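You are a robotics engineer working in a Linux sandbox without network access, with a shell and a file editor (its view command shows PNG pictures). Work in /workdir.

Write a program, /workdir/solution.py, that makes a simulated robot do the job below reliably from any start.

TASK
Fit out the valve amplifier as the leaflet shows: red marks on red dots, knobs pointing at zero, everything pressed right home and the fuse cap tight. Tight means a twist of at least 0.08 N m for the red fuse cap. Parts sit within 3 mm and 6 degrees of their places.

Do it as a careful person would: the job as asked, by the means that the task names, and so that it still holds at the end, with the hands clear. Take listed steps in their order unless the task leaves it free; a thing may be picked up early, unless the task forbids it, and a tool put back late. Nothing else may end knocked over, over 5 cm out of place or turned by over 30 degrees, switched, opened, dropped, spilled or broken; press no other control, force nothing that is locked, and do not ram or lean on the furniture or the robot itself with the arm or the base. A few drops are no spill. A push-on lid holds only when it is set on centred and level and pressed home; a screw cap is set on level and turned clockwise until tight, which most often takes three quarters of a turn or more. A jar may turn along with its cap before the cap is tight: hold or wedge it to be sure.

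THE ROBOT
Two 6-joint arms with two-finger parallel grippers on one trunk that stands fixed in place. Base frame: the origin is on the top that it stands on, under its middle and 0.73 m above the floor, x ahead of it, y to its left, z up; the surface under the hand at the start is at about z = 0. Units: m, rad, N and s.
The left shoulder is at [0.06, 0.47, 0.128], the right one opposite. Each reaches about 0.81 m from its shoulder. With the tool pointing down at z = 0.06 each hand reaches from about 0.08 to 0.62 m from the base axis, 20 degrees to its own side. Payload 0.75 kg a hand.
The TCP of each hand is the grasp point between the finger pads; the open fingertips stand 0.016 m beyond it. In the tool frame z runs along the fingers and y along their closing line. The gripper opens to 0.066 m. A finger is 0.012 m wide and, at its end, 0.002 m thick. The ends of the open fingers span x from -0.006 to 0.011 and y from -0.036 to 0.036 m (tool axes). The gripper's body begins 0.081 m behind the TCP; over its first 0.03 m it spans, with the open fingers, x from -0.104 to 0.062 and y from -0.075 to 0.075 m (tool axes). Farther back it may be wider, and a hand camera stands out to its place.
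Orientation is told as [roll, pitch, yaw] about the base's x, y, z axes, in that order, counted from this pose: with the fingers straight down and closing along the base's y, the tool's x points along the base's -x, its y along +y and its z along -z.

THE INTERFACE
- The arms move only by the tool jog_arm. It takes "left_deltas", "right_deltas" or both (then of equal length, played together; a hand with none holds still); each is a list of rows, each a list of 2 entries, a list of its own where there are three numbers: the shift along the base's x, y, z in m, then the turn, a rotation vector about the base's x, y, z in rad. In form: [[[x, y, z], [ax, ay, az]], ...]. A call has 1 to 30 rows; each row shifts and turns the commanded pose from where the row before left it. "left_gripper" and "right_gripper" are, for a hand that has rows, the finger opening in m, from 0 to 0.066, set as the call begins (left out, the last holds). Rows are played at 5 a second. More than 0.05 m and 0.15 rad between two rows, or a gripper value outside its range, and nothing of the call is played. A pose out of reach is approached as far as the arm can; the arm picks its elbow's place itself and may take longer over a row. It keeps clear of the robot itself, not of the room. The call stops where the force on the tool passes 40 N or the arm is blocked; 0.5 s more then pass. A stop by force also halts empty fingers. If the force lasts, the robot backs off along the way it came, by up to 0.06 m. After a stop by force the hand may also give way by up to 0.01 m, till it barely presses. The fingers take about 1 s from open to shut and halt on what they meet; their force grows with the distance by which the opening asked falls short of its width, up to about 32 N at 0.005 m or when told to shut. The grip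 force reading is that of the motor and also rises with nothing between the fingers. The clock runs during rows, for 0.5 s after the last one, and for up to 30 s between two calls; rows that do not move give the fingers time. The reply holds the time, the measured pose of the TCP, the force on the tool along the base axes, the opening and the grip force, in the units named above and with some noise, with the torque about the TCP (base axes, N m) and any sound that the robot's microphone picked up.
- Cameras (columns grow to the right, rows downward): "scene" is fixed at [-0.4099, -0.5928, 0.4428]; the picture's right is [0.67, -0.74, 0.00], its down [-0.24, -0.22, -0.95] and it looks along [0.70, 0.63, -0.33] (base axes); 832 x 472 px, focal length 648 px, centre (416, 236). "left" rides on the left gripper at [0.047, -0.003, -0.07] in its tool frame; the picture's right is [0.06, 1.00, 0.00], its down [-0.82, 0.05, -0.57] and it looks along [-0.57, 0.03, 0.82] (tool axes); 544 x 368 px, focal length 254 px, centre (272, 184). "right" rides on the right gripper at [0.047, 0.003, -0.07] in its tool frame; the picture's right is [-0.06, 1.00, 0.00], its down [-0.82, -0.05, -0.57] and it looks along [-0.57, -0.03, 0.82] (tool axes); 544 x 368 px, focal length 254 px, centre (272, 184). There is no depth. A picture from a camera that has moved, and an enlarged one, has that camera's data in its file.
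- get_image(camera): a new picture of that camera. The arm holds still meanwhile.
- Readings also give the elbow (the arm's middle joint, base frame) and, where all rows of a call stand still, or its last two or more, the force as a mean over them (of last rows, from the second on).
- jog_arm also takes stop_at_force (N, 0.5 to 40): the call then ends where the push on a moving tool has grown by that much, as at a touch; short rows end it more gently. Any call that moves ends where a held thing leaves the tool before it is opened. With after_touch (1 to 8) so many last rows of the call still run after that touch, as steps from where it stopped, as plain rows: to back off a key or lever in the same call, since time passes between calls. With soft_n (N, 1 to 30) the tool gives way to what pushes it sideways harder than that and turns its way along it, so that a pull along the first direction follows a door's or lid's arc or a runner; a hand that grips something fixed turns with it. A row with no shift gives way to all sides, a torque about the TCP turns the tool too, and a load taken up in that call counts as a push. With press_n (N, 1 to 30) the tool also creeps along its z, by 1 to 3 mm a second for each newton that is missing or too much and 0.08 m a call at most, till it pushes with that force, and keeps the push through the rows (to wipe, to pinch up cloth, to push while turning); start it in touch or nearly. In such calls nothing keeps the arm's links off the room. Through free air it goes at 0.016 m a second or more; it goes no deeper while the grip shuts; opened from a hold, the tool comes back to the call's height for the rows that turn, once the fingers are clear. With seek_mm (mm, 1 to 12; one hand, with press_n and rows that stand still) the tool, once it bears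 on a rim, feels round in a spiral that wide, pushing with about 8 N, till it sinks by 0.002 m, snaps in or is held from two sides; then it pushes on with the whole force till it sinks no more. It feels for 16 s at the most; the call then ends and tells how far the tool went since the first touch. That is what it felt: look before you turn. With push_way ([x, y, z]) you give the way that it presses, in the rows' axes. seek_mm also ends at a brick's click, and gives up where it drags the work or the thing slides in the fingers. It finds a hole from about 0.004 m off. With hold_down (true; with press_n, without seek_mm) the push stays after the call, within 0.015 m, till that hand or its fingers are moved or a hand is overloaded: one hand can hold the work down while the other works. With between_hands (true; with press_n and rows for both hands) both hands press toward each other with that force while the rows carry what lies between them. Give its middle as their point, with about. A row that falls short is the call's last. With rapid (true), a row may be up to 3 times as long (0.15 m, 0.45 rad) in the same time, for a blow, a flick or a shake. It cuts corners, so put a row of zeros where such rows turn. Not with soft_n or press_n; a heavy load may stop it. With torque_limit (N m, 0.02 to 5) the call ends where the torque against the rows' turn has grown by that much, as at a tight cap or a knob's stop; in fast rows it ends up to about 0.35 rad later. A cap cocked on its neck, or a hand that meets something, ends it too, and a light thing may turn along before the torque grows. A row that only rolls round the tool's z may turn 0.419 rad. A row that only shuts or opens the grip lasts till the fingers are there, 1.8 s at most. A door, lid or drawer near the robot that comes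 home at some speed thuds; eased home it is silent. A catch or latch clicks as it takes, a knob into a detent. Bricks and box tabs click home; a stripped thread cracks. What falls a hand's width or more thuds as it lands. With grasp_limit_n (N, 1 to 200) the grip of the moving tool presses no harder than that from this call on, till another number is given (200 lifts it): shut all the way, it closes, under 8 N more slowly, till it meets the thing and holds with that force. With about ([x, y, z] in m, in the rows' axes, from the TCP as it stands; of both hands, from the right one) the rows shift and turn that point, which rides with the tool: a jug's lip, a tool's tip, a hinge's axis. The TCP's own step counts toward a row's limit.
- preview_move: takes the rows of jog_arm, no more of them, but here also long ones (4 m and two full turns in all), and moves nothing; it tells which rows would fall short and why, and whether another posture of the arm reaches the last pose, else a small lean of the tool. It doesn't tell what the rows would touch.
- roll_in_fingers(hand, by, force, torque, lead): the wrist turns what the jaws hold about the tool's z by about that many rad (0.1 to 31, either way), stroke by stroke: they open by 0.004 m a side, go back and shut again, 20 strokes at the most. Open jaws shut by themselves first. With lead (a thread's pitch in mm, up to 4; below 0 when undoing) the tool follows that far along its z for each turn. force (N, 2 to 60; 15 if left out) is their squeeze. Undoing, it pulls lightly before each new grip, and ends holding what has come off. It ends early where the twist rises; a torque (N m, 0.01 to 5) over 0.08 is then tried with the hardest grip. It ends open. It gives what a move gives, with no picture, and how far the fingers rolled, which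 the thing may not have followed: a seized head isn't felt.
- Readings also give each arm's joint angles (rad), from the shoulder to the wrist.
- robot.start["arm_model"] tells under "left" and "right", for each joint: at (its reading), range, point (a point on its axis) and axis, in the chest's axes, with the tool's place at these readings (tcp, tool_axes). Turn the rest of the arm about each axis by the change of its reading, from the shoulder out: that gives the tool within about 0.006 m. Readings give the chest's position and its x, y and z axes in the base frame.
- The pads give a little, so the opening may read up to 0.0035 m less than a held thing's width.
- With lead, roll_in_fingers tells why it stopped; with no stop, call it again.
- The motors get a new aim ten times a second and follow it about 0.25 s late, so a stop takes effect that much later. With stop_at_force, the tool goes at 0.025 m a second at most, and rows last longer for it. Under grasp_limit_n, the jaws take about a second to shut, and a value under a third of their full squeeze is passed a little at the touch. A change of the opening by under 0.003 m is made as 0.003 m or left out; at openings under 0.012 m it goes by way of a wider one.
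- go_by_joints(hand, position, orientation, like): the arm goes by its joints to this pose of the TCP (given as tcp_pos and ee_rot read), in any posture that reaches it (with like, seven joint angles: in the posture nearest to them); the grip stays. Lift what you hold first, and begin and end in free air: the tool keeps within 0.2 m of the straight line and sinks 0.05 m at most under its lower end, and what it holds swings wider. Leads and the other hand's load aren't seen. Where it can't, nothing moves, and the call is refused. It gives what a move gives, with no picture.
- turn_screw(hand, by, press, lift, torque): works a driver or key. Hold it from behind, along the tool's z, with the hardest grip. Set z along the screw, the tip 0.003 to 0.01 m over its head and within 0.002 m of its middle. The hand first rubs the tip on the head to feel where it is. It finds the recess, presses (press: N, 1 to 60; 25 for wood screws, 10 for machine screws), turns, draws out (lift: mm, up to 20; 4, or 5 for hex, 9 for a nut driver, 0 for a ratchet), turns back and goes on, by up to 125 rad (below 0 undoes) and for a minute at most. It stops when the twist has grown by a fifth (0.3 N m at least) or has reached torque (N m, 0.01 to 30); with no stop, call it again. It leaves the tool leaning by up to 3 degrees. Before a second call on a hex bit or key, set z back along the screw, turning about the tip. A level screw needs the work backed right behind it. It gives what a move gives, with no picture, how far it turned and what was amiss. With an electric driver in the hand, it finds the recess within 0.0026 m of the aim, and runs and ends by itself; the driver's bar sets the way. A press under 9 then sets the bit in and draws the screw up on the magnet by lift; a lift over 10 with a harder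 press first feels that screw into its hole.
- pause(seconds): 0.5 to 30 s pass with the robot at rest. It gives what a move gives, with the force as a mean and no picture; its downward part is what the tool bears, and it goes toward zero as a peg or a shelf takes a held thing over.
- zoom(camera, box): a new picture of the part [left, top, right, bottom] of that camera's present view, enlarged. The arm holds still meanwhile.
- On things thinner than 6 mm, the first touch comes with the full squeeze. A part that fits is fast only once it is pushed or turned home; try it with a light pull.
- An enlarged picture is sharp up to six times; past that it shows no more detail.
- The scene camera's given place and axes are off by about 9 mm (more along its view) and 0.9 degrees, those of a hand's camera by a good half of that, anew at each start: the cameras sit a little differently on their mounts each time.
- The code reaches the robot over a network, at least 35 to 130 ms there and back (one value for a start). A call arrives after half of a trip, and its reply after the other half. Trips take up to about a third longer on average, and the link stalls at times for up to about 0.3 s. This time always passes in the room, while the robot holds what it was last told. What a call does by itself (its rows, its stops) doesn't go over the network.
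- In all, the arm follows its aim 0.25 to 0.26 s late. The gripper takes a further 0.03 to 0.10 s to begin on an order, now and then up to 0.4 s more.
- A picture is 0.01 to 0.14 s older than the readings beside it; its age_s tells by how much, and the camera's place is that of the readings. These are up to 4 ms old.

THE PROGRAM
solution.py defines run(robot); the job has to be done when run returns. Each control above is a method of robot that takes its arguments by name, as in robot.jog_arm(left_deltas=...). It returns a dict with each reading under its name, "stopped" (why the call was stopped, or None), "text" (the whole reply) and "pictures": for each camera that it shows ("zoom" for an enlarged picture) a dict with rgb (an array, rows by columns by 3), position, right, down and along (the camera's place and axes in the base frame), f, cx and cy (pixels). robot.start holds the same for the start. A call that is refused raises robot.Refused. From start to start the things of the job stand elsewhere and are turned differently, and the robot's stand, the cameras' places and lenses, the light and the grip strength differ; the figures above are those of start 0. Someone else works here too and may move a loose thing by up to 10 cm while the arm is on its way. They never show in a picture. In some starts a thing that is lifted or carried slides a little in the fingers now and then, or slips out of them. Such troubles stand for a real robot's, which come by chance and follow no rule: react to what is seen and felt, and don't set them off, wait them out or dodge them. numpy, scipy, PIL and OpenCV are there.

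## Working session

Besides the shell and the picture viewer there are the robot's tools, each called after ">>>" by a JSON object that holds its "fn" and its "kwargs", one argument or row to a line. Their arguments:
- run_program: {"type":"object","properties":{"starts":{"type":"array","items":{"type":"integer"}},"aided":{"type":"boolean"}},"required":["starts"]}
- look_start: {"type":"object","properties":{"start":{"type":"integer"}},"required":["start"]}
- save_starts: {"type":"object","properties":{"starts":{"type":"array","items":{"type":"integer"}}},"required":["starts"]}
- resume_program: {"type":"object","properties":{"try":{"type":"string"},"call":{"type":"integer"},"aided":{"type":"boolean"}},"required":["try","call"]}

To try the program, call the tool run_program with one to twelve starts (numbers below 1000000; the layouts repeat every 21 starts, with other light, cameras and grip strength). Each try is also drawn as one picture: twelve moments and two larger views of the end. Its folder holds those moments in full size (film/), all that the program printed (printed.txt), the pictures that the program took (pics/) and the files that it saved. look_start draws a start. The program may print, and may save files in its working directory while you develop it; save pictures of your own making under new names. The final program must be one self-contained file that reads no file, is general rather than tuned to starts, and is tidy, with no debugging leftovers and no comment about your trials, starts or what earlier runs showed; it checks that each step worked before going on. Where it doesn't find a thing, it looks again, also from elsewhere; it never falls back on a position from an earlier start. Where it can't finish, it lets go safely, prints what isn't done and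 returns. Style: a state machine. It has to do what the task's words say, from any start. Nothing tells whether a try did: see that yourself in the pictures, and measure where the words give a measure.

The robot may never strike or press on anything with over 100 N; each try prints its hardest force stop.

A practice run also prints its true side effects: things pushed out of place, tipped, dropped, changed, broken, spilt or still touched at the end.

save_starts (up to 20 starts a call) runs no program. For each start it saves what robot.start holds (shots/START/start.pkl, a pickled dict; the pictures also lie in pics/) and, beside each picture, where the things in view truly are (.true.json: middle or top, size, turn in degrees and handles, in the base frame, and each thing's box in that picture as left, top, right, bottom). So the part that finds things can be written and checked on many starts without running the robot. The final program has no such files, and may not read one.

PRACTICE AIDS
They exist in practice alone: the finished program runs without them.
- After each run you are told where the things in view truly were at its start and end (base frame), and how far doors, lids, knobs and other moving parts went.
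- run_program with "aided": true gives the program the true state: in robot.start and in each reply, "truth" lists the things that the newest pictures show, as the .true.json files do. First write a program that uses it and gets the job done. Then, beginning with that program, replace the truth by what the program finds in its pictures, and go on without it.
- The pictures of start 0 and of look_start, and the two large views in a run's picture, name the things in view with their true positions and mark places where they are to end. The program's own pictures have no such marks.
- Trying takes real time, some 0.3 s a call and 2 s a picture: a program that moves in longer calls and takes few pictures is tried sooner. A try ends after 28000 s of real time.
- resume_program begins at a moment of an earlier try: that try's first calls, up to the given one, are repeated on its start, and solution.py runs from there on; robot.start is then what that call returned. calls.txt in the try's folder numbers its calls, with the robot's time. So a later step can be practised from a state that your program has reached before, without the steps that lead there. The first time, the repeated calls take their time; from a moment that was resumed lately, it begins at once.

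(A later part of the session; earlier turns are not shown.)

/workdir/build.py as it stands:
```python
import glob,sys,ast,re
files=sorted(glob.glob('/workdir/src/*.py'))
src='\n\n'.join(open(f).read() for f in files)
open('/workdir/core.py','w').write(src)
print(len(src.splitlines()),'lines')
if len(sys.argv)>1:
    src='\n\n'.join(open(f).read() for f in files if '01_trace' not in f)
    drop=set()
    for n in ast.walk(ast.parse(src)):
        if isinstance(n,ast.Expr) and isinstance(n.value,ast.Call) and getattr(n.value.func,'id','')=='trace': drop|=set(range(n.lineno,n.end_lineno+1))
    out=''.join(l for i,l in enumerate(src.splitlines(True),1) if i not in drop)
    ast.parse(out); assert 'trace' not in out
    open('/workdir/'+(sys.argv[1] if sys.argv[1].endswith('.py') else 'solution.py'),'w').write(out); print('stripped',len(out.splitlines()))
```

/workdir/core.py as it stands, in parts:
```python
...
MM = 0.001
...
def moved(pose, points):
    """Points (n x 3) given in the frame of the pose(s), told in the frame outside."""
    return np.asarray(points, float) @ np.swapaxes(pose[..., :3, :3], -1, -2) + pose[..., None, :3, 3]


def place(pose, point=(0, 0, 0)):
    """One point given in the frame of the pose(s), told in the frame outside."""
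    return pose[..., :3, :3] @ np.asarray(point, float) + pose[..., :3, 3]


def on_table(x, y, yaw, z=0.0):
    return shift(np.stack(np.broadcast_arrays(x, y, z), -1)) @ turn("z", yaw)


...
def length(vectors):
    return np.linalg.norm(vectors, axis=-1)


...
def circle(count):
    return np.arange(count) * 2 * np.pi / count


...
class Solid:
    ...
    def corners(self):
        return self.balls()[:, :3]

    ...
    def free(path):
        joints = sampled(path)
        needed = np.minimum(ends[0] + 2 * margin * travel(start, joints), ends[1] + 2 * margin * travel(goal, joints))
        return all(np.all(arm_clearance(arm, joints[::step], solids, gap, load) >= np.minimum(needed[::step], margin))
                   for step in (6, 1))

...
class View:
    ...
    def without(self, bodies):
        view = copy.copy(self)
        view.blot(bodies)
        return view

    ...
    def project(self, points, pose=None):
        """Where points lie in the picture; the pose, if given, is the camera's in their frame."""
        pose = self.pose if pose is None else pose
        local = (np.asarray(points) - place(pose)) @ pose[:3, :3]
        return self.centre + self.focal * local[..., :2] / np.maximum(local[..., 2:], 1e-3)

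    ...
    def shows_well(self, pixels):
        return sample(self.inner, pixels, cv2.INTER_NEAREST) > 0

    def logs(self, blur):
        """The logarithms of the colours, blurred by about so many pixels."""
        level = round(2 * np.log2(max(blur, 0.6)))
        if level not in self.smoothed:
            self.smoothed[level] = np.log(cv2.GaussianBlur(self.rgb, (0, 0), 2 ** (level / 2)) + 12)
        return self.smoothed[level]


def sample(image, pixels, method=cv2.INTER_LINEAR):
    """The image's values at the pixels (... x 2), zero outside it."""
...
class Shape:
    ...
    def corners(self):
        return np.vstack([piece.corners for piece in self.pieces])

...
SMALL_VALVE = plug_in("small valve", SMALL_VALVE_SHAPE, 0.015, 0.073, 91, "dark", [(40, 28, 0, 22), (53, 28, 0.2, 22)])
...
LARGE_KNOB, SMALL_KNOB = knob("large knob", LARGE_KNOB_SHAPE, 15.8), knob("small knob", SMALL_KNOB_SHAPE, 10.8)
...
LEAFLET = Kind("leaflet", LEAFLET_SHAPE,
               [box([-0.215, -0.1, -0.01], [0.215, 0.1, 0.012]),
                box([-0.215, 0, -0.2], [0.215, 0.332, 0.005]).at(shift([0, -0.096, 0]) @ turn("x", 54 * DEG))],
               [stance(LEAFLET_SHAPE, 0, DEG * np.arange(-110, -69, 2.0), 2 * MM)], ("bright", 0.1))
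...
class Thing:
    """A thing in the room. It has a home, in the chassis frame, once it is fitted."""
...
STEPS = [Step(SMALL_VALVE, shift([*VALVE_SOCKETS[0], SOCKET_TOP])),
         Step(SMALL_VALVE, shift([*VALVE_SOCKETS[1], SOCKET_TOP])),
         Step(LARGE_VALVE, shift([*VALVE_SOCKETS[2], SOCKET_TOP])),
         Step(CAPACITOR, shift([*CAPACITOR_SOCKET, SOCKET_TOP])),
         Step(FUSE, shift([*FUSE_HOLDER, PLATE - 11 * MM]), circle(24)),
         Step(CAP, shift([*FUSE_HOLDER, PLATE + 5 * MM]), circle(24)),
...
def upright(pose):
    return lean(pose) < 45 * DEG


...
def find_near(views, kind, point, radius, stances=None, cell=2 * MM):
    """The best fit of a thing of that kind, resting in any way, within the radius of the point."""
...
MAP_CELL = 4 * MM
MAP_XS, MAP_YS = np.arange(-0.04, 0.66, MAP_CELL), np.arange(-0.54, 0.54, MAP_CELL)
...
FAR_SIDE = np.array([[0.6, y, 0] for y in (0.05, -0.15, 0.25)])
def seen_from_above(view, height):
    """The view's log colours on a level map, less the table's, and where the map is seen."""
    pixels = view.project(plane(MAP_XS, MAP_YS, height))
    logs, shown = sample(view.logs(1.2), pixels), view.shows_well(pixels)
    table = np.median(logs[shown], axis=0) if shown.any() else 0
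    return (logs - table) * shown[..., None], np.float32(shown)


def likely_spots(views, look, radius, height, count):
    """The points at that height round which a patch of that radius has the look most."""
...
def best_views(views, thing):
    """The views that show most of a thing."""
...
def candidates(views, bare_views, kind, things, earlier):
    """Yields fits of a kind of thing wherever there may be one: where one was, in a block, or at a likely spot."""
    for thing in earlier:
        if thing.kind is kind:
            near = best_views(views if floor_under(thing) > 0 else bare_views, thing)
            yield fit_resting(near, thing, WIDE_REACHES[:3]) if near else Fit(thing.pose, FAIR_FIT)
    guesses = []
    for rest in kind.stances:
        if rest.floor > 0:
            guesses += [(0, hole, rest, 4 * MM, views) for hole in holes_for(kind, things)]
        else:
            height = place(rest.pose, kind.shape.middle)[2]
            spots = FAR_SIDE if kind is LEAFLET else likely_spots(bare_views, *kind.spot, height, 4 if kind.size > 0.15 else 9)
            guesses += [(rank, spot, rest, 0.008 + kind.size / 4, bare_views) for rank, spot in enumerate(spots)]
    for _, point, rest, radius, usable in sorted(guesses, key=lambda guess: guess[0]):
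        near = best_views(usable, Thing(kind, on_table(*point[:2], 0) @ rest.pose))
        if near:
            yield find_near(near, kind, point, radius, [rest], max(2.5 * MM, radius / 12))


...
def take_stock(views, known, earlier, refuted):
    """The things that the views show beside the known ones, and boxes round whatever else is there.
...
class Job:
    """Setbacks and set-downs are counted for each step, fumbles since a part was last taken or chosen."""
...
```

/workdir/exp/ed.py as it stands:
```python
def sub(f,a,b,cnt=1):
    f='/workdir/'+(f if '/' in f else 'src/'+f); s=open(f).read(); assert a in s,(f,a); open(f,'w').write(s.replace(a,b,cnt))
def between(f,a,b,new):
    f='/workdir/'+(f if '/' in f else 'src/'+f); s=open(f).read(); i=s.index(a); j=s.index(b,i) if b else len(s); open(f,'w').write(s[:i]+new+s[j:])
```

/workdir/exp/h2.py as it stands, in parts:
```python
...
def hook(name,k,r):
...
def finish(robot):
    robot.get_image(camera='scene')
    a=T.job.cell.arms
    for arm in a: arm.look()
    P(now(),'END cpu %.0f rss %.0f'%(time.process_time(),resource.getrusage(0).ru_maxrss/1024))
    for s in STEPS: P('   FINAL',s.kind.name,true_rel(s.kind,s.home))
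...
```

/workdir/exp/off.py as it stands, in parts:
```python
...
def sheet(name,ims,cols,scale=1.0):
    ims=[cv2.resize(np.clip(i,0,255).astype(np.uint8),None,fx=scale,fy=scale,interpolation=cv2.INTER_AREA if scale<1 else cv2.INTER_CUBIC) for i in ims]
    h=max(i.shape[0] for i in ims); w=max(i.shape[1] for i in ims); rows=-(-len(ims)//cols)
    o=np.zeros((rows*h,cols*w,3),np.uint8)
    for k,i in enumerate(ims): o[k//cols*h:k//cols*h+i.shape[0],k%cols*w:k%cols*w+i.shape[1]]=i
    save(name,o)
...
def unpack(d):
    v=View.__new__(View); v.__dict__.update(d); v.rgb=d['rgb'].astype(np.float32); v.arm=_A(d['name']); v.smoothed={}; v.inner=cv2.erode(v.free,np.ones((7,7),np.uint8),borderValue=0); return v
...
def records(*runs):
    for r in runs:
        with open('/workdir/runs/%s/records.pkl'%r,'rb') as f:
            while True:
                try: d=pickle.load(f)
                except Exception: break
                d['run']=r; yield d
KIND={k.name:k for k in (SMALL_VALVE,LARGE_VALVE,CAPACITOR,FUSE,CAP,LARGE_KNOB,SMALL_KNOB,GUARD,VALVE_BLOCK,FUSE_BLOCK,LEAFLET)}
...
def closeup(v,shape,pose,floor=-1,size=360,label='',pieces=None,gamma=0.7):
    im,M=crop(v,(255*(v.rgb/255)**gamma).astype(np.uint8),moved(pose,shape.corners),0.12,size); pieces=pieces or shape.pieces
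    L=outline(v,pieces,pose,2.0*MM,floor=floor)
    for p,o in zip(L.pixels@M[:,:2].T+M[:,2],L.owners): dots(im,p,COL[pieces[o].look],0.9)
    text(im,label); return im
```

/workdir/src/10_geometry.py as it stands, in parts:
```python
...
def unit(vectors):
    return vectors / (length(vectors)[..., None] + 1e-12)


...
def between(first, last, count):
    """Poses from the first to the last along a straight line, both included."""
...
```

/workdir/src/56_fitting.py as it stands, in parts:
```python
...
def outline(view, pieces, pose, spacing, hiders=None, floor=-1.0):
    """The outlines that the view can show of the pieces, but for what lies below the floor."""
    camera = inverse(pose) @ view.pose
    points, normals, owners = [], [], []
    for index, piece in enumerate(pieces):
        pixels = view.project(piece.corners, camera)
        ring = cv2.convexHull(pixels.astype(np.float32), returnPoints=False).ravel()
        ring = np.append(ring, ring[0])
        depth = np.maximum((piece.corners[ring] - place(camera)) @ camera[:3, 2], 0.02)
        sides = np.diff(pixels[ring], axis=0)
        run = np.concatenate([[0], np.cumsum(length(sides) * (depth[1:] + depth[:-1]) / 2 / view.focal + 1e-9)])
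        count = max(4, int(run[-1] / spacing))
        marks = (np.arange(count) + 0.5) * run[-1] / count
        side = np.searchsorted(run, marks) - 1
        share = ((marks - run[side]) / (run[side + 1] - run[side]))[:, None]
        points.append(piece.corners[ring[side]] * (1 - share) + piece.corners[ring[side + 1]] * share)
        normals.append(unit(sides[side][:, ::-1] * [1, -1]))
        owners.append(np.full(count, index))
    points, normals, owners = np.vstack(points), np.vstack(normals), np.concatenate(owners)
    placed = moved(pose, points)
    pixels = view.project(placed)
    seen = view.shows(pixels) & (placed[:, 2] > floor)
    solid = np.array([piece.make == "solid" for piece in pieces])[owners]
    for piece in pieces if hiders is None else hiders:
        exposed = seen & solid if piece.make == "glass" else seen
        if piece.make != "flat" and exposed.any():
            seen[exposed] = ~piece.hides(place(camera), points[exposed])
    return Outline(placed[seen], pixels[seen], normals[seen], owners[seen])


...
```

```bash
cd /workdir && cat exp/s0.py; cat exp/off.py | head -60; cat > exp/s2.py <<'EOF'
import sys; sys.path[:0]=['/workdir','/workdir/exp']
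from off import *
import core, h2
run,idx=sys.argv[1],int(sys.argv[2]); T={}; n=-1
for d in records(run):
    T.update(d['truth'])
    if d['tag']!='survey': continue
    n+=1
    if n==idx: break
V=[unpack(p) for p in d['views']]
for k,v in T.items():
    if 'key' not in k: print(k,[(t['centre'],t['yaw'],t['tilt']) for t in v])
name=sys.argv[3]; c=np.array(T[name][0]['centre'])
ims=[]
for v in V:
    p=v.project(c)
    if (p>-10).all() and (p<v.size+10).all():
        im=np.ascontiguousarray((v.rgb*(0.6+0.4*v.free[...,None])).astype(np.uint8)); cv2.circle(im,tuple(p.astype(int)),22,(0,255,0),1); ims.append(im)
while len(ims)%2: ims.append(ims[0]*0)
cv2.imwrite('/workdir/v/a.png',np.vstack([np.hstack(ims[i:i+2]) for i in range(0,min(len(ims),6),2)])[...,::-1])
EOF
python3 exp/s2.py 025_start23 0 "small cream knob"
```

```text
import sys; sys.path[:0]=['/workdir','/workdir/exp']
from off import *
d=[d for d in records(sys.argv[1]) if d['tag']=='survey'][int(sys.argv[2])]
sheet('a.png',[(255*(p['rgb']/255)**0.8*(0.7+0.3*p['free'][...,None])) for p in d['views']],4,0.85)
import sys; sys.path[:0]=['/workdir','/workdir/exp']
from core import *
import pickle, time, json, glob
from PIL import Image
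np.set_printoptions(precision=2,suppress=True,linewidth=200)
class FakeRobot:
    def __init__(s,start): s.start=start
def arms_for(start):
    link=Link(FakeRobot(start)); return link,{n:Arm(link,n) for n in SIDES}
def save(name,im): Image.fromarray(np.clip(im,0,255).astype(np.uint8)).save('/workdir/v/'+name)
def sheet(name,ims,cols,scale=1.0):
    ims=[cv2.resize(np.clip(i,0,255).astype(np.uint8),None,fx=scale,fy=scale,interpolation=cv2.INTER_AREA if scale<1 else cv2.INTER_CUBIC) for i in ims]
    h=max(i.shape[0] for i in ims); w=max(i.shape[1] for i in ims); rows=-(-len(ims)//cols)
    o=np.zeros((rows*h,cols*w,3),np.uint8)
    for k,i in enumerate(ims): o[k//cols*h:k//cols*h+i.shape[0],k%cols*w:k%cols*w+i.shape[1]]=i
    save(name,o)
def dots(im,px,col=(255,0,255),r=1):
    for p in np.reshape(px,(-1,2)):
        if np.abs(p).max()<5000: cv2.circle(im,(int(p[0]*16),int(p[1]*16)),int(r*16),col,-1 if r<=1.5 else 1,cv2.LINE_AA,4)
def text(im,t,y=14,col=(255,255,0)): cv2.putText(im,str(t),(3,y),cv2.FONT_HERSHEY_SIMPLEX,0.5,col,1,cv2.LINE_AA)
def u8(v): return np.ascontiguousarray(np.clip(v.rgb,0,255).astype(np.uint8))
class _A:
    def __init__(s,n): s.name=n; s.side=SIDES[n]
def unpack(d):
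    v=View.__new__(View); v.__dict__.update(d); v.rgb=d['rgb'].astype(np.float32); v.arm=_A(d['name']); v.smoothed={}; v.inner=cv2.erode(v.free,np.ones((7,7),np.uint8),borderValue=0); return v
def load(path): return [unpack(d) for d in pickle.load(open(path,'rb'))]
def rect(v,T,xr,yr,ppm=6,gamma=0.7,gridstep=5):
    """plane z=0 of pose T, mm ranges; x right, y up"""
    xs=np.arange(xr[0]*ppm,xr[1]*ppm)/ppm; ys=np.arange(yr[1]*ppm,yr[0]*ppm,-1)/ppm
    im=sample(v.rgb,v.project(moved(T,plane(xs*MM,ys*MM,0.0))),cv2.INTER_CUBIC)
    im=np.ascontiguousarray(np.clip(255*(np.clip(im,0,255)/255)**gamma*1.1,0,255).astype(np.uint8)); o=im.copy()
    for x in range(-300,300,gridstep):
        if xr[0]<x<xr[1]:
            c=int((x-xr[0])*ppm); cv2.line(o,(c,0),(c,im.shape[0]),(0,255,255) if x%(2*gridstep)==0 else (0,120,160),1)
            if x%(2*gridstep)==0: cv2.putText(im,str(x),(c+1,10),0,0.35,(255,255,0),1,cv2.LINE_AA); cv2.putText(o,str(x),(c+1,10),0,0.35,(255,255,0),1,cv2.LINE_AA)
        if yr[0]<x<yr[1]:
            c=int((yr[1]-x)*ppm); cv2.line(o,(0,c),(im.shape[1],c),(0,255,255) if x%(2*gridstep)==0 else (0,120,160),1)
            if x%(2*gridstep)==0: cv2.putText(im,str(x),(1,c-1),0,0.35,(255,255,0),1,cv2.LINE_AA); cv2.putText(o,str(x),(1,c-1),0,0.35,(255,255,0),1,cv2.LINE_AA)
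    return cv2.addWeighted(im,0.7,o,0.3,0)

COL={'dark':(0,255,0),'bright':(0,200,255),'red':(255,255,0),'blue':(255,255,0),'wood':(0,80,255),'cream':(255,0,255),'any':(255,0,255)}
def overlay(v,pieces,pose,floor=-1,im=None,gamma=0.75):
    if im is None: im=np.ascontiguousarray((255*(v.rgb/255)**gamma).astype(np.uint8))
    L=outline(v,pieces,pose,1.5*MM,floor=floor)
    for p,o in zip(L.pixels,L.owners): dots(im,p,COL[pieces[o].look],0.7)
    return im
def records(*runs):
    for r in runs:
        with open('/workdir/runs/%s/records.pkl'%r,'rb') as f:
            while True:
                try: d=pickle.load(f)
                except Exception: break
                d['run']=r; yield d
KIND={k.name:k for k in (SMALL_VALVE,LARGE_VALVE,CAPACITOR,FUSE,CAP,LARGE_KNOB,SMALL_KNOB,GUARD,VALVE_BLOCK,FUSE_BLOCK,LEAFLET)}
def n6(pose): x=numbers(pose); return np.r_[x[:3]*1000,np.degrees(x[3:])].round(1)
def crop(v,im,pts,pad=0.25,size=360):
    p=v.project(pts); lo,hi=p.min(0),p.max(0); c=(lo+hi)/2; h=(hi-lo).max()*(0.5+pad); s=size/(2*h)
    M=np.float32([[s,0,size/2-s*c[0]],[0,s,size/2-s*c[1]]]); return cv2.warpAffine(im,M,(size,size),flags=cv2.INTER_CUBIC),M
def closeup(v,shape,pose,floor=-1,size=360,label='',pieces=None,gamma=0.7):
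    im,M=crop(v,(255*(v.rgb/255)**gamma).astype(np.uint8),moved(pose,shape.corners),0.12,size); pieces=pieces or shape.pieces
amplifier chassis [([0.345, 0.003, 0.048], -91.0, 0)]
small valve [([0.396, 0.388, 0.015], 37.0, 93), ([0.1, 0.224, 0.015], -143.0, 91)]
large valve [([0.401, 0.251, 0.018], -30.0, 86)]
blue can capacitor [([0.126, 0.342, 0.017], -9.0, 90)]
red fuse cap [([0.259, -0.341, 0.011], 141.0, 0)]
large cream knob [([0.097, 0.093, 0.01], 88.0, 0)]
small cream knob [([0.161, 0.131, 0.01], -153.0, 0)]
valve guard [([0.369, -0.283, 0.072], -92.0, 0)]
beech valve block [([0.305, 0.27, 0.011], -90.0, 0)]
beech fuse block [([0.18, -0.12, 0.008], -95.0, 0)]
leaflet [([0.569, 0.119, 0.133], -87.0, 0)]
ceramic fuse [([0.18, -0.12, 0.021], -95.0, 0)]
```

View /workdir/v/a.png

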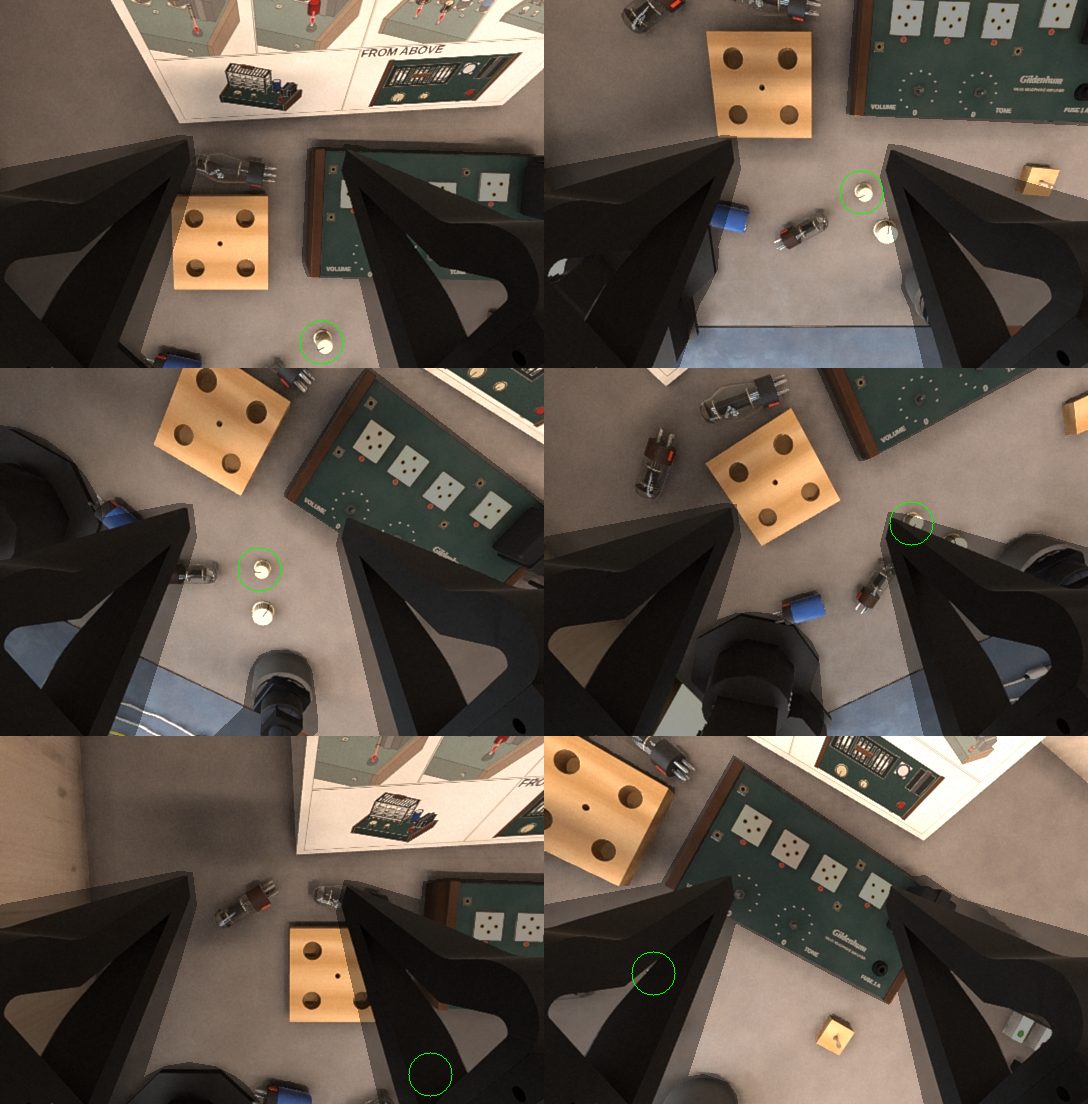

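```bash
cd /workdir && cat > exp/s3.py <<'EOF'
import sys; sys.path[:0]=['/workdir','/workdir/exp']
from off import *
import core, h2
core.trace=lambda *a,**k:None
ims=[]
for run,idx in [('025_start23',0),('025_start23',1),('025_start22',0),('025_start22',2)]:
    T={}; n=-1
    for d in records(run):
        T.update(d['truth'])
        if d['tag']!='survey': continue
        n+=1
        if n==idx: break
    V=[unpack(p) for p in d['views']]
    things=[Thing(KIND[k],p) for k,p,h in d['things'] if k in('leaflet','guard','valve block','fuse block')]
    V=[v.without([s.corners for t in things for s in t.solids]) for v in V]
    for kind in (SMALL_KNOB,LARGE_KNOB):
        c=np.array(T[h2.TRUE[kind.name]][0]['centre'])
        sp=likely_spots(V,*kind.spot,0.0095,30); print(run,kind.name,'rank',length(sp-c).argmin(),(length(sp-c).min()*1000).round())
        near=best_views(V,Thing(kind,on_table(*c[:2],0)))
        f=find_near(near,kind,c,0.015,None,2.5*MM); print('  ',len(near),f.score.round(2),f.support,((place(f.pose)-c)*1000).round(),[round(find_near([v],kind,c,0.015,None,2.5*MM).score,2) for v in near])
        if kind is SMALL_KNOB: ims+=[closeup(v,kind.shape,f.pose,size=200,pieces=kind.shape.body) for v in near]
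sheet('a.png',ims,3)
EOF
python3 exp/s3.py; sed -n 60,70p exp/off.py
```

```text
025_start23 small knob rank 11 6.0
   3 0.47 [0.51 0.22 0.68] [ 2. -3. -9.] [np.float64(0.48), np.float64(0.52), np.float64(0.42)]
025_start23 large knob rank 5 5.0
   3 0.46 [0.44 0.25 0.66] [ 3. -2. -6.] [np.float64(0.52), np.float64(0.44), np.float64(0.57)]
025_start23 small knob rank 9 6.0
   3 0.45 [0.49 0.18 0.67] [ 1. -3. -9.] [np.float64(0.43), np.float64(0.46), np.float64(0.47)]
025_start23 large knob rank 4 6.0
   3 0.35 [0.38 0.15 0.49] [ 1. -3. -9.] [np.float64(0.52), np.float64(0.42), np.float64(0.54)]
025_start22 small knob rank 28 146.0
    im,M=crop(v,(255*(v.rgb/255)**gamma).astype(np.uint8),moved(pose,shape.corners),0.12,size); pieces=pieces or shape.pieces
    L=outline(v,pieces,pose,2.0*MM,floor=floor)
    for p,o in zip(L.pixels@M[:,:2].T+M[:,2],L.owners): dots(im,p,COL[pieces[o].look],0.9)
    text(im,label); return imTraceback (most recent call last):
  File "/workdir/exp/s3.py", line 20, in <module>
    f=find_near(near,kind,c,0.015,None,2.5*MM); print('  ',len(near),f.score.round(2),f.support,((place(f.pose)-c)*1000).round(),[round(find_near([v],kind,c,0.015,None,2.5*MM).score,2) for v in near])
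  File "/workdir/core.py", line 1491, in find_near
    best_pose, best_shift = np.unravel_index(scores.argmax(), scores.shape)
                                             ^^^^^^^^^^^^^
AttributeError: 'int' object has no attribute 'argmax'
```

```bash
cd /workdir && cat > exp/s4.py <<'EOF'
import sys; sys.path[:0]=['/workdir','/workdir/exp']
from off import *
import core, h2
core.trace=lambda *a,**k:None
ims=[]
for run,idx in [('025_start23',0),('025_start22',0)]:
    T={}; n=-1
    for d in records(run):
        T.update(d['truth'])
        if d['tag']!='survey': continue
        n+=1
        if n==idx: break
    V=[unpack(p) for p in d['views']]
    things,cl=take_stock(V,[],[],[]); things=[t for t in things if t.kind.name in('leaflet','guard','valve block','fuse block')]
    B=[v.without([s.corners for t in things for s in t.solids]) for v in V]
    M=[seen_from_above(v,0.0095) for v in B]; w=sum(m[1] for m in M)
    im=np.exp(sum(m[0] for m in M)/(w[...,None]+1e-6))*130*(w[...,None]>0); im=np.ascontiguousarray(cv2.resize(np.clip(im,0,255).astype(np.uint8),None,fx=3,fy=3))
    px=lambda p:(np.array([p[0]-MAP_XS[0],p[1]-MAP_YS[0]])/MAP_CELL*3+1).astype(int)
    for i,s in enumerate(likely_spots(B,*SMALL_KNOB.spot,0.0095,14)): cv2.putText(im,str(i),tuple(px(s)),0,0.5,(255,0,0),1); 
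    cv2.circle(im,tuple(px(T['small cream knob'][0]['centre'])),14,(0,255,0),1); ims.append(im)
    print({k:v[0]['centre'] for k,v in T.items() if 'key' not in k})
sheet('a.png',ims,2)
EOF
python3 exp/s4.py
```

```text
{'amplifier chassis': [0.345, 0.003, 0.048], 'small valve': [0.396, 0.388, 0.015], 'large valve': [0.401, 0.251, 0.018], 'blue can capacitor': [0.126, 0.342, 0.017], 'red fuse cap': [0.259, -0.341, 0.011], 'large cream knob': [0.097, 0.093, 0.01], 'small cream knob': [0.161, 0.131, 0.01], 'valve guard': [0.369, -0.283, 0.072], 'beech valve block': [0.305, 0.27, 0.011], 'beech fuse block': [0.18, -0.12, 0.008], 'leaflet': [0.569, 0.119, 0.133], 'ceramic fuse': [0.18, -0.12, 0.021]}
{'amplifier chassis': [0.405, 0.061, 0.048], 'ceramic fuse': [0.235, -0.033, 0.021], 'small valve': [0.374, 0.458, 0.015], 'large valve': [0.466, 0.329, 0.059], 'blue can capacitor': [0.259, 0.253, 0.017], 'red fuse cap': [0.283, -0.178, 0.011], 'large cream knob': [0.103, 0.105, 0.01], 'small cream knob': [0.163, 0.105, 0.01], 'valve guard': [0.47, -0.245, 0.032], 'beech valve block': [0.435, 0.364, 0.011], 'beech fuse block': [0.235, -0.033, 0.008], 'leaflet': [0.634, 0.07, 0.133]}
```

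View /workdir/v/a.png

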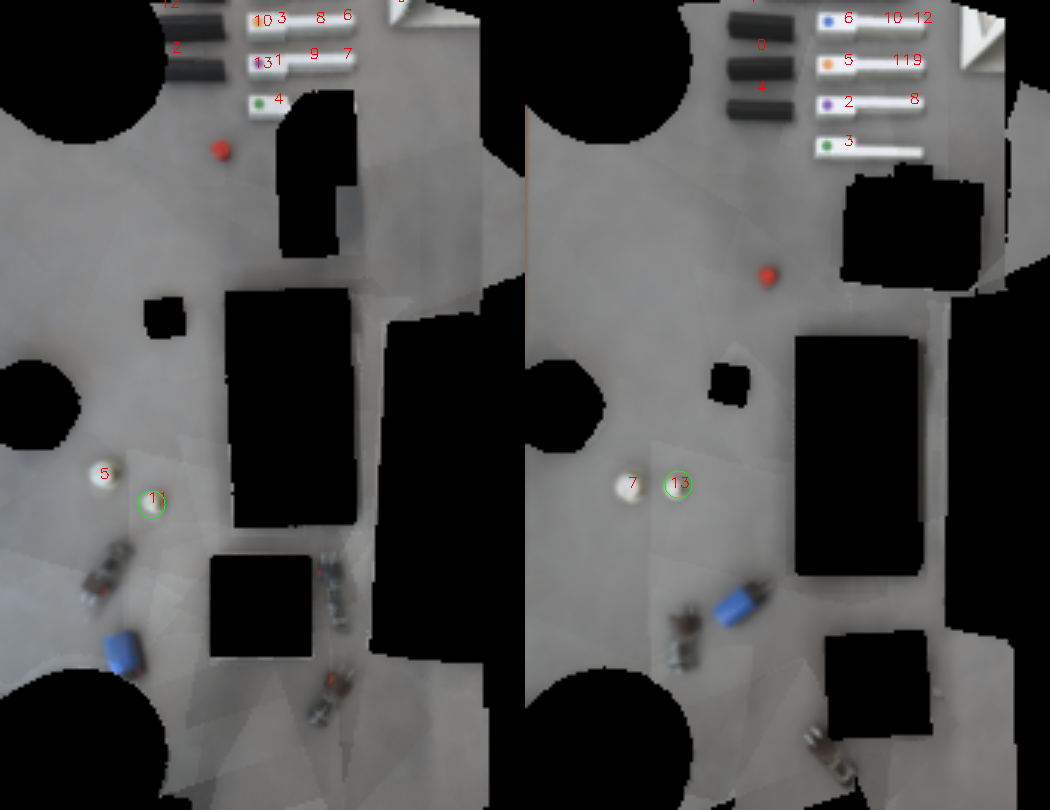

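```bash
cd /workdir && cat > exp/s5.py <<'EOF'
import sys; sys.path[:0]=['/workdir','/workdir/exp']
from off import *
import core, h2
core.trace=lambda *a,**k:None
def col(views,pose,z):
    pts=moved(pose,[[x,y,h] for h in z for x,y in [(0,0),(.006,0),(-.006,0),(0,.006),(0,-.006)]]); o=[]
    for v in views:
        p=v.project(pts); s=v.shows_well(p); L=v.logs(1.0)
        o.append(sample(L,p)[s]-np.median(L[v.free>0][::50],axis=0))
    return np.median(np.vstack(o),0)
for run,idx in [(sys.argv[1],0),(sys.argv[1],1),(sys.argv[2],0),(sys.argv[2],1)]:
    T={}; n=-1
    for d in records(run):
        for k,v in d['truth'].items():
            old=T.get(k,[]); T[k]=v if k!='small valve' else v+[o for o in old if all(length(np.subtract(o['centre'],t['centre']))>0.004 for t in v)][:3]
        if d['tag']!='survey': continue
        n+=1
        if n==idx: break
    V=[unpack(p) for p in d['views']]
    things=[Thing(KIND[k],p) for k,p,h in d['things'] if k in('guard','valve block','fuse block','capacitor')]
    B=[v.without([s.corners for t in things for s in t.solids]) for v in V]
    seen=[]
    for f in candidates(V,B,SMALL_VALVE,things,[]):
        th=Thing(SMALL_VALVE,f.pose)
        if f.score>0.28 and all(length(th.middle-s)>0.01 for s in seen):
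            seen.append(th.middle); near=best_views(V,th)
            e=min(length(th.middle-t['centre']) for t in T['small valve']+T['large valve'])
            b,g=col(near,f.pose,[.006,.01,.014]),col(near,f.pose,[.026,.034,.042,.05,.058,.066])
            print(run[-2:],idx,'TRUE ' if e<0.02 else 'false','up' if upright(f.pose) else '  ',(th.middle*1000).round(),'%.2f'%f.score,f.support,'base',b,'red %.2f'%(b[0]-b[1]),'glass',g)
EOF
python3 exp/s5.py 025_start23 025_start25 > /tmp/a.txt & python3 exp/s5.py 025_start22 025_start26 > /tmp/b.txt; wait; cat /tmp/a.txt /tmp/b.txt | sort -k3,3 | cut -c1-150 | head -70
```

```text
22 0 TRUE     [176. 308.  13.] 0.35 [0.46 0.31 0.18 0.17] base [-0.93 -1.08 -1.16] red 0.15 glass [-0.56 -0.57 -0.61]
22 0 TRUE     [366. 464.  14.] 0.49 [0.56 0.38 0.34 0.45] base [-0.82 -0.98 -1.13] red 0.16 glass [-0.55 -0.59 -0.67]
22 0 TRUE  up [459. 336.  51.] 0.49 [0.65 0.46 0.48 0.13] base [-0.07 -0.05 -0.09] red -0.02 glass [-0.16 -0.12 -0.15]
22 1 TRUE     [179. 310.  12.] 0.38 [0.47 0.27 0.27 0.21] base [-0.85 -1.04 -1.2 ] red 0.20 glass [-0.57 -0.57 -0.64]
22 1 TRUE     [366. 467.  12.] 0.50 [0.56 0.39 0.48 0.38] base [-0.7  -0.91 -1.07] red 0.21 glass [-0.53 -0.55 -0.62]
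22 1 TRUE  up [459. 336.  50.] 0.44 [0.59 0.52 0.3  0.22] base [-0.03 -0.01 -0.03] red -0.02 glass [-0.1  -0.07 -0.08]
23 0 TRUE     [104. 221.  19.] 0.53 [0.79 0.46 0.17 0.14] base [-0.53 -0.65 -0.61] red 0.12 glass [-0.4  -0.4  -0.38]
23 0 TRUE     [398. 386.  14.] 0.52 [0.65 0.4  0.39 0.25] base [-0.76 -0.88 -0.93] red 0.12 glass [-0.61 -0.55 -0.59]
23 1 TRUE     [101. 221.  16.] 0.60 [0.77 0.47 0.29 0.33] base [-0.53 -0.61 -0.57] red 0.08 glass [-0.39 -0.34 -0.35]
23 1 TRUE     [397. 385.  15.] 0.63 [0.7  0.61 0.49 0.46] base [-0.58 -0.78 -0.83] red 0.20 glass [-0.47 -0.45 -0.47]
25 0 TRUE     [166. 329.  15.] 0.53 [0.65 0.55 0.4  0.3 ] base [-0.68 -0.91 -0.99] red 0.23 glass [-0.63 -0.64 -0.68]
25 0 TRUE     [409. 264.  16.] 0.45 [0.63 0.31 0.3  0.13] base [-0.97 -1.   -0.97] red 0.03 glass [-0.63 -0.63 -0.6 ]
25 0 TRUE  up [270. 235.  50.] 0.54 [0.75 0.69 0.2  0.39] base [-0.2  -0.26 -0.3 ] red 0.07 glass [-0.31 -0.36 -0.4 ]
25 1 TRUE     [411. 264.  15.] 0.53 [0.69 0.4  0.6  0.13] base [-1.02 -1.02 -1.  ] red -0.00 glass [-0.84 -0.87 -0.88]
26 0 TRUE  up [386. 384.  51.] 0.56 [0.76 0.65 0.32 0.31] base [-0.18 -0.21 -0.29] red 0.03 glass [-0.26 -0.27 -0.33]
26 0 TRUE  up [388. 318.  51.] 0.53 [0.75 0.68 0.23 0.27] base [-0.34 -0.39 -0.42] red 0.05 glass [-0.25 -0.27 -0.32]
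26 0 TRUE  up [454. 320.  51.] 0.53 [0.71 0.52 0.5  0.1 ] base [-0.08 -0.05 -0.06] red -0.03 glass [-0.19 -0.18 -0.19]
26 1 TRUE  up [386. 384.  50.] 0.49 [0.57 0.55 0.45 0.27] base [-0.56 -0.74 -0.87] red 0.18 glass [-0.44 -0.46 -0.48]
26 1 TRUE  up [388. 317.  51.] 0.59 [0.76 0.6  0.48 0.24] base [-0.9  -1.03 -1.15] red 0.13 glass [-0.4  -0.41 -0.46]
26 1 TRUE  up [454. 319.  51.] 0.52 [0.75 0.47 0.48 0.08] base [-0.74 -0.81 -0.94] red 0.08 glass [-0.4  -0.44 -0.49]
22 0 false    [ 301. -472.   16.] 0.29 [0.42 0.25 0.2  0.04] base [-1.41 -1.37 -1.35] red -0.04 glass [-0.98 -0.95 -0.94]
22 0 false    [552. 157.  14.] 0.29 [0.43 0.23 0.01 0.21] base [-0.33 -0.37 -0.37] red 0.04 glass [0.48 0.5  0.51]
22 0 false    [557. -55.  19.] 0.29 [0.37 0.45 0.03 0.  ] base [-0.76 -0.7  -0.74] red -0.05 glass [-1.   -0.72 -0.74]
22 0 false    [607. -85.  16.] 0.41 [0.38 0.46 0.51 0.31] base [-0.81 -0.79 -0.77] red -0.02 glass [-0.78 -0.65 -0.65]
22 1 false    [ 288. -496.   15.] 0.29 [0.45 0.33 0.   0.01] base [-1.26 -1.25 -1.24] red -0.01 glass [-1.25 -1.24 -1.23]
22 1 false    [ 322. -451.   16.] 0.29 [0.32 0.2  0.21 0.35] base [-0.98 -0.98 -0.99] red 0.01 glass [-0.05 -0.05 -0.07]
22 1 false    [557. -22.  18.] 0.29 [0.35 0.43 0.18 0.03] base [-0.96 -0.72 -0.75] red -0.24 glass [-0.94 -0.67 -0.7 ]
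22 1 false    [560. 169.  19.] 0.29 [0.3  0.46 0.08 0.18] base [-0.58 -0.54 -0.63] red -0.04 glass [-0.6  -0.44 -0.49]
23 0 false    [ 229. -437.   17.] 0.29 [0.41 0.31 0.01 0.01] base [-1.28 -1.25 -1.2 ] red -0.03 glass [-1.26 -1.23 -1.17]
23 0 false    [133. 328.  12.] 0.43 [0.64 0.34 0.   0.  ] base [-0.91 -0.81 -0.46] red -0.10 glass [-0.78 -0.43 -0.04]
23 0 false    [495. 204.  15.] 0.39 [0.46 0.46 0.23 0.19] base [-0.69 -0.5  -0.47] red -0.18 glass [-0.65 -0.46 -0.48]
23 0 false    [498.  49.  17.] 0.33 [0.39 0.48 0.1  0.08] base [-0.78 -0.64 -0.65] red -0.14 glass [-0.8  -0.61 -0.6 ]
23 0 false    [500.  10.  17.] 0.35 [0.43 0.48 0.14 0.02] base [-0.87 -0.62 -0.62] red -0.24 glass [-0.91 -0.64 -0.64]
23 1 false    [ 241. -527.   15.] 0.29 [0.41 0.19 0.28 0.09] base [-1.46 -1.43 -1.41] red -0.03 glass [-1.12 -1.08 -1.02]
23 1 false    [133. 331.  15.] 0.48 [0.59 0.52 0.14 0.  ] base [-0.83 -0.49  0.03] red -0.34 glass [-0.95 -0.61 -0.16]
23 1 false    [496. 196.  18.] 0.31 [0.28 0.61 0.09 0.27] base [-0.59 -0.71 -0.74] red 0.12 glass [-0.82 -0.6  -0.58]
23 1 false    [498.  38.  20.] 0.35 [0.41 0.52 0.05 0.14] base [-0.88 -0.67 -0.64] red -0.21 glass [-0.86 -0.59 -0.58]
23 1 false    [505. 224.  19.] 0.41 [0.44 0.6  0.24 0.13] base [-0.24 -0.21 -0.21] red -0.02 glass [-0.76 -0.64 -0.6 ]
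23 1 false    [525.  10.  14.] 0.32 [0.29 0.39 0.38 0.33] base [-0.66 -0.61 -0.59] red -0.04 glass [-0.55 -0.49 -0.5 ]
25 0 false    [ 229. -441.   15.] 0.33 [0.51 0.21 0.02 0.03] base [-1.27 -1.26 -1.24] red -0.01 glass [-1.27 -1.25 -1.22]
25 0 false    [ 229. -497.   16.] 0.31 [0.46 0.32 0.01 0.01] base [-1.31 -1.31 -1.29] red -0.00 glass [-1.32 -1.31 -1.29]
25 0 false    [ 504. -119.   18.] 0.35 [0.46 0.52 0.05 0.03] base [-1.01 -0.83 -0.86] red -0.18 glass [-1.06 -0.77 -0.79]
25 0 false    [413. -79.  15.] 0.29 [0.41 0.24 0.   0.  ] base [-0.7  -0.71 -0.74] red 0.01 glass [-0.7  -0.71 -0.75]
25 0 false    [504. -51.  20.] 0.36 [0.38 0.53 0.31 0.13] base [-0.87 -0.69 -0.71] red -0.18 glass [-0.77 -0.49 -0.56]
25 0 false    [514. 107.  16.] 0.29 [0.33 0.34 0.18 0.19] base [-0.59 -0.4  -0.42] red -0.19 glass [-0.53 -0.36 -0.41]
25 1 false    [ 240. -533.   15.] 0.32 [0.51 0.24 0.02 0.14] base [-1.23 -1.21 -1.2 ] red -0.02 glass [-0.54 -0.54 -0.53]
25 1 false    [ 249. -460.   15.] 0.32 [0.41 0.21 0.16 0.22] base [-0.87 -0.85 -0.81] red -0.01 glass [-0.25 -0.24 -0.23]
25 1 false    [ 535. -107.   15.] 0.39 [0.45 0.27 0.27 0.44] base [-0.49 -0.48 -0.46] red -0.01 glass [-0.8  -0.72 -0.75]
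25 1 false    [504. -45.  16.] 0.36 [0.46 0.42 0.14 0.1 ] base [-1.11 -0.8  -0.83] red -0.31 glass [-0.9  -0.74 -0.76]
25 1 false    [516. 113.  18.] 0.35 [0.41 0.37 0.17 0.24] base [-0.73 -0.84 -0.82] red 0.11 glass [-0.52 -0.4  -0.43]
26 0 false    [ 245. -424.   15.] 0.28 [0.48 0.21 0.01 0.02] base [-0.9  -0.88 -0.86] red -0.02 glass [-0.37 -0.35 -0.34]
26 0 false    [554.   7.  17.] 0.30 [0.4  0.42 0.01 0.03] base [-0.5  -0.55 -0.62] red 0.05 glass [-0.93 -0.68 -0.68]
26 0 false    [554.  78.  22.] 0.36 [0.36 0.54 0.38 0.08] base [-0.7  -0.46 -0.48] red -0.23 glass [-0.64 -0.39 -0.36]
26 1 false    [200. 265.  16.] 0.34 [0.54 0.3  0.03 0.09] base [-0.48 -0.1   0.39] red -0.38 glass [-0.58 -0.21  0.3 ]
26 1 false    [554.  14.  18.] 0.33 [0.45 0.45 0.01 0.04] base [-0.65 -0.66 -0.67] red 0.01 glass [-0.93 -0.67 -0.68]
26 1 false    [557.  71.  16.] 0.38 [0.47 0.58 0.07 0.05] base [-0.67 -0.41 -0.4 ] red -0.26 glass [-0.66 -0.4  -0.39]
26 1 false    [573. 258.  20.] 0.32 [0.36 0.42 0.15 0.15] base [-0.9  -0.68 -0.68] red -0.21 glass [-0.67 -0.47 -0.47]
26 1 false    [597. 111.  15.] 0.47 [0.54 0.59 0.29 0.25] base [-0.64 -0.59 -0.6 ] red -0.05 glass [-0.72 -0.64 -0.65]
```

```bash
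cd /workdir && python3 - <<'EOF'
import sys; sys.path.insert(0,'/workdir/exp')
from ed import *
sub('64_finding.py','''            height = place(rest.pose, kind.shape.middle)[2]
            spots = FAR_SIDE if kind is LEAFLET else likely_spots(bare_views, *kind.spot, height, 4 if kind.size > 0.15 else 9)
''','''            height, count = place(rest.pose, kind.shape.middle)[2], int(np.clip(1.2 / kind.size, 4, 26))
            spots = FAR_SIDE if kind is LEAFLET else likely_spots(bare_views, *kind.spot, height, count)
''')
EOF
python3 build.py; cat > exp/s6.py <<'EOF'
import sys; sys.path[:0]=['/workdir','/workdir/exp']
from off import *
import core, h2
core.trace=lambda *a,**k:None
ims=[]
for run in sys.argv[1:]:
    T={}; n=-1
    for d in records(run):
        T.update(d['truth'])
        if d['tag']!='survey': continue
        n+=1
        if n>4: break
        V=[unpack(p) for p in d['views']]; c=T['leaflet'][0]['centre']
        F=list(candidates(V,V,LEAFLET,[],[]))
        print(run,n,[(round(length(Thing(LEAFLET,f.pose).middle-c)*1000),round(float(f.score),2),round(float(f.amount[0]),2)) for f in F])
EOF
python3 exp/s6.py 025_start22 025_start23 025_start25 025_start26
```

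```text
2696 lines
025_start22 0 [(11, 0.68, 3.08), (302, 0.09, 2.6), (112, 0.34, 7.43)]
025_start22 1 [(134, 0.16, 7.25), (138, 0.17, 7.05), (185, 0.55, 3.13)]
025_start22 2 [(11, 0.64, 2.38), (110, 0.43, 2.4), (181, 0.26, 2.97)]
025_start23 0 [(6, 0.56, 3.99), (304, 0.17, 13.39), (7, 0.73, 6.93)]
025_start23 1 [(7, 0.57, 3.72), (272, 0.12, 3.36), (4, 0.69, 2.49)]
025_start23 2 [(5, 0.57, 4.81), (274, 0.25, 5.31), (6, 0.59, 3.73)]
025_start23 3 [(22, 0.46, 14.45), (148, 0.32, 4.27), (7, 0.59, 4.11)]
025_start23 4 [(8, 0.65, 4.09), (148, 0.32, 5.06), (8, 0.67, 3.39)]
025_start25 0 [(8, 0.53, 3.56), (267, 0.2, 5.64), (160, 0.41, 4.21)]
025_start25 1 [(7, 0.55, 4.62), (269, 0.28, 7.51), (169, 0.25, 3.31)]
025_start26 0 [(7, 0.57, 2.69), (297, 0.22, 1.98), (51, 0.26, 10.66)]
025_start26 1 [(90, 0.13, 6.07), (148, 0.33, 2.75), (7, 0.66, 2.44)]
025_start26 2 [(13, 0.82, 13.33), (381, 0.58, 13.77), (8, 0.68, 2.66)]
025_start26 3 [(7, 0.67, 3.75), (301, 0.14, 2.72), (8, 0.69, 3.33)]
025_start26 4 [(8, 0.58, 2.86), (147, 0.16, 3.12), (107, 0.41, 2.12)]
```

```bash
cd /workdir && python3 - <<'EOF'
import sys; sys.path.insert(0,'/workdir/exp')
from ed import *
between('56_fitting.py','''        pixels = view.project(piece.corners, camera)
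''','''        count = max(4, int(run''','''        ring = cv2.convexHull(view.project(piece.corners, camera).astype(np.float32), returnPoints=False).ravel()
        ring = np.append(ring, ring[0])
        rays = (piece.corners[ring] - place(camera)) @ camera[:3, :3]
        sides = np.cross(rays[1:], rays[:-1])
        run = np.concatenate([[0], np.cumsum(2 * length(sides) / length(rays[1:] + rays[:-1]) + 1e-9)])
''')
sub('56_fitting.py','normals.append(unit(sides[side][:, ::-1] * [1, -1]))','normals.append(unit(sides[side, :2]))')
sub('10_geometry.py','return vectors / (length(vectors)[..., None] + 1e-12)','return vectors / (length(vectors)[..., None] + 1e-15)')
EOF
python3 build.py; python3 exp/s6.py 025_start22 025_start23 > /tmp/a.txt & python3 exp/s6.py  025_start25 025_start26; wait; cat /tmp/a.txt
```

```text
2695 lines
025_start25 0 [(7, 0.58, 2.19), (144, 0.41, 2.33), (171, 0.41, 1.81)]
025_start25 1 [(6, 0.55, 3.44), (99, 0.43, 3.45), (170, 0.26, 2.36)]
025_start26 0 [(7, 0.65, 1.54), (154, 0.48, 1.2), (8, 0.72, 1.32)]
025_start26 1 [(7, 0.66, 1.91), (147, 0.39, 1.8), (9, 0.66, 1.73)]
025_start26 2 [(7, 0.73, 2.12), (150, 0.47, 1.9), (7, 0.77, 1.61)]
025_start26 3 [(8, 0.7, 2.57), (150, 0.45, 1.82), (8, 0.73, 2.36)]
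025_start26 4 [(8, 0.66, 1.55), (151, 0.38, 1.86), (78, 0.59, 1.28)]
025_start22 0 [(10, 0.74, 1.59), (136, 0.23, 1.54), (108, 0.57, 1.34)]
025_start22 1 [(9, 0.71, 2.48), (134, 0.25, 2.71), (184, 0.56, 1.98)]
025_start22 2 [(11, 0.66, 1.75), (138, 0.45, 1.74), (184, 0.24, 2.23)]
025_start23 0 [(4, 0.68, 2.11), (259, 0.15, 2.14), (6, 0.72, 1.44)]
025_start23 1 [(4, 0.7, 1.97), (287, 0.12, 2.04), (4, 0.8, 1.56)]
025_start23 2 [(6, 0.65, 3.26), (218, 0.41, 3.06), (6, 0.67, 2.73)]
025_start23 3 [(4, 0.71, 2.86), (151, 0.42, 2.8), (6, 0.7, 2.63)]
025_start23 4 [(2, 0.67, 2.75), (145, 0.46, 2.91), (7, 0.73, 2.3)]
```

```bash
cd /workdir && (timeout 550 python3 exp/s1.py 025_start22,025_start26 2 | cut -c1-200 & timeout 550 python3 exp/s1.py 025_start23,025_start25 2 | cut -c1-200; wait); cat >> exp/h2.py <<'EOF'
def start_number(): return int(os.getcwd().split('start')[-1].split('_')[0])
def part(steps_for):
    @guarded
    def go(robot):
        T.robot=robot; robot.hook=hook; hook('start',{},robot.start); T.job=Job(robot); T.job.steps=steps_for(start_number()); T.job.run(); finish(robot)
    return go
EOF
cat > solution.py <<'EOF'
import sys; sys.path[:0]=['/workdir','/workdir/exp']
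import h2
h2.core.SETBACKS_PER_STEP=5
def run(robot): h2.part(lambda n: list(h2.STEPS[4:] if n%2 else h2.STEPS[:4]))(robot)
EOF
free -m
```

```text
025_start23 0 17s 8 ['small valve off 113', 'large valve off 293'] aflet[[0.72, 0.15]] guard[[0.59, 0.11]] block[[0.54]] block[[0.68, 0.12]] citor[[0.69, 0.12]] e cap[[0.76]]  knob[[0.46, 0.23, 0.19],
025_start23 1 18s 7 [] 
025_start25 0 16s 10 ['capacitor off 23'] aflet[[0.58]] guard[[0.63]] block[[0.59]] block[[0.75, 0.13]] citor[[0.44, 0.2]] e cap[[0.68]]  knob[[0.59, 0.27, 0.23], [0.57, 0.28, 0.26]] valve[[0.54, 0.53
025_start25 1 11s 10 [] 
025_start22 0 20s 18 ['small valve off 366', 'fuse off 381'] aflet[[0.74]] guard[[0.64, 0.11]] block[[0.51]] block[[0.61, 0.1]] citor[[0.73, 0.22]] e cap[[0.81]]  knob[[0.52, 0.21, 0.21], [0.49, 0.26,
025_start22 1 19s 10 ['small valve off 153', 'large valve off 291', 'fuse off 526'] aflet[[0.71]] guard[[0.58]] block[[0.56]] block[[0.68, 0.12]] citor[[0.68, 0.23]] e cap[[0.68]]  knob[[0.49, 0.24, 0
025_start26 0 18s 7 [] 
025_start26 1 19s 15 [] 
               total        used        free      shared  buff/cache   available
Mem:            3984         364        3123          13         723        3620
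Swap:              0           0           0
```

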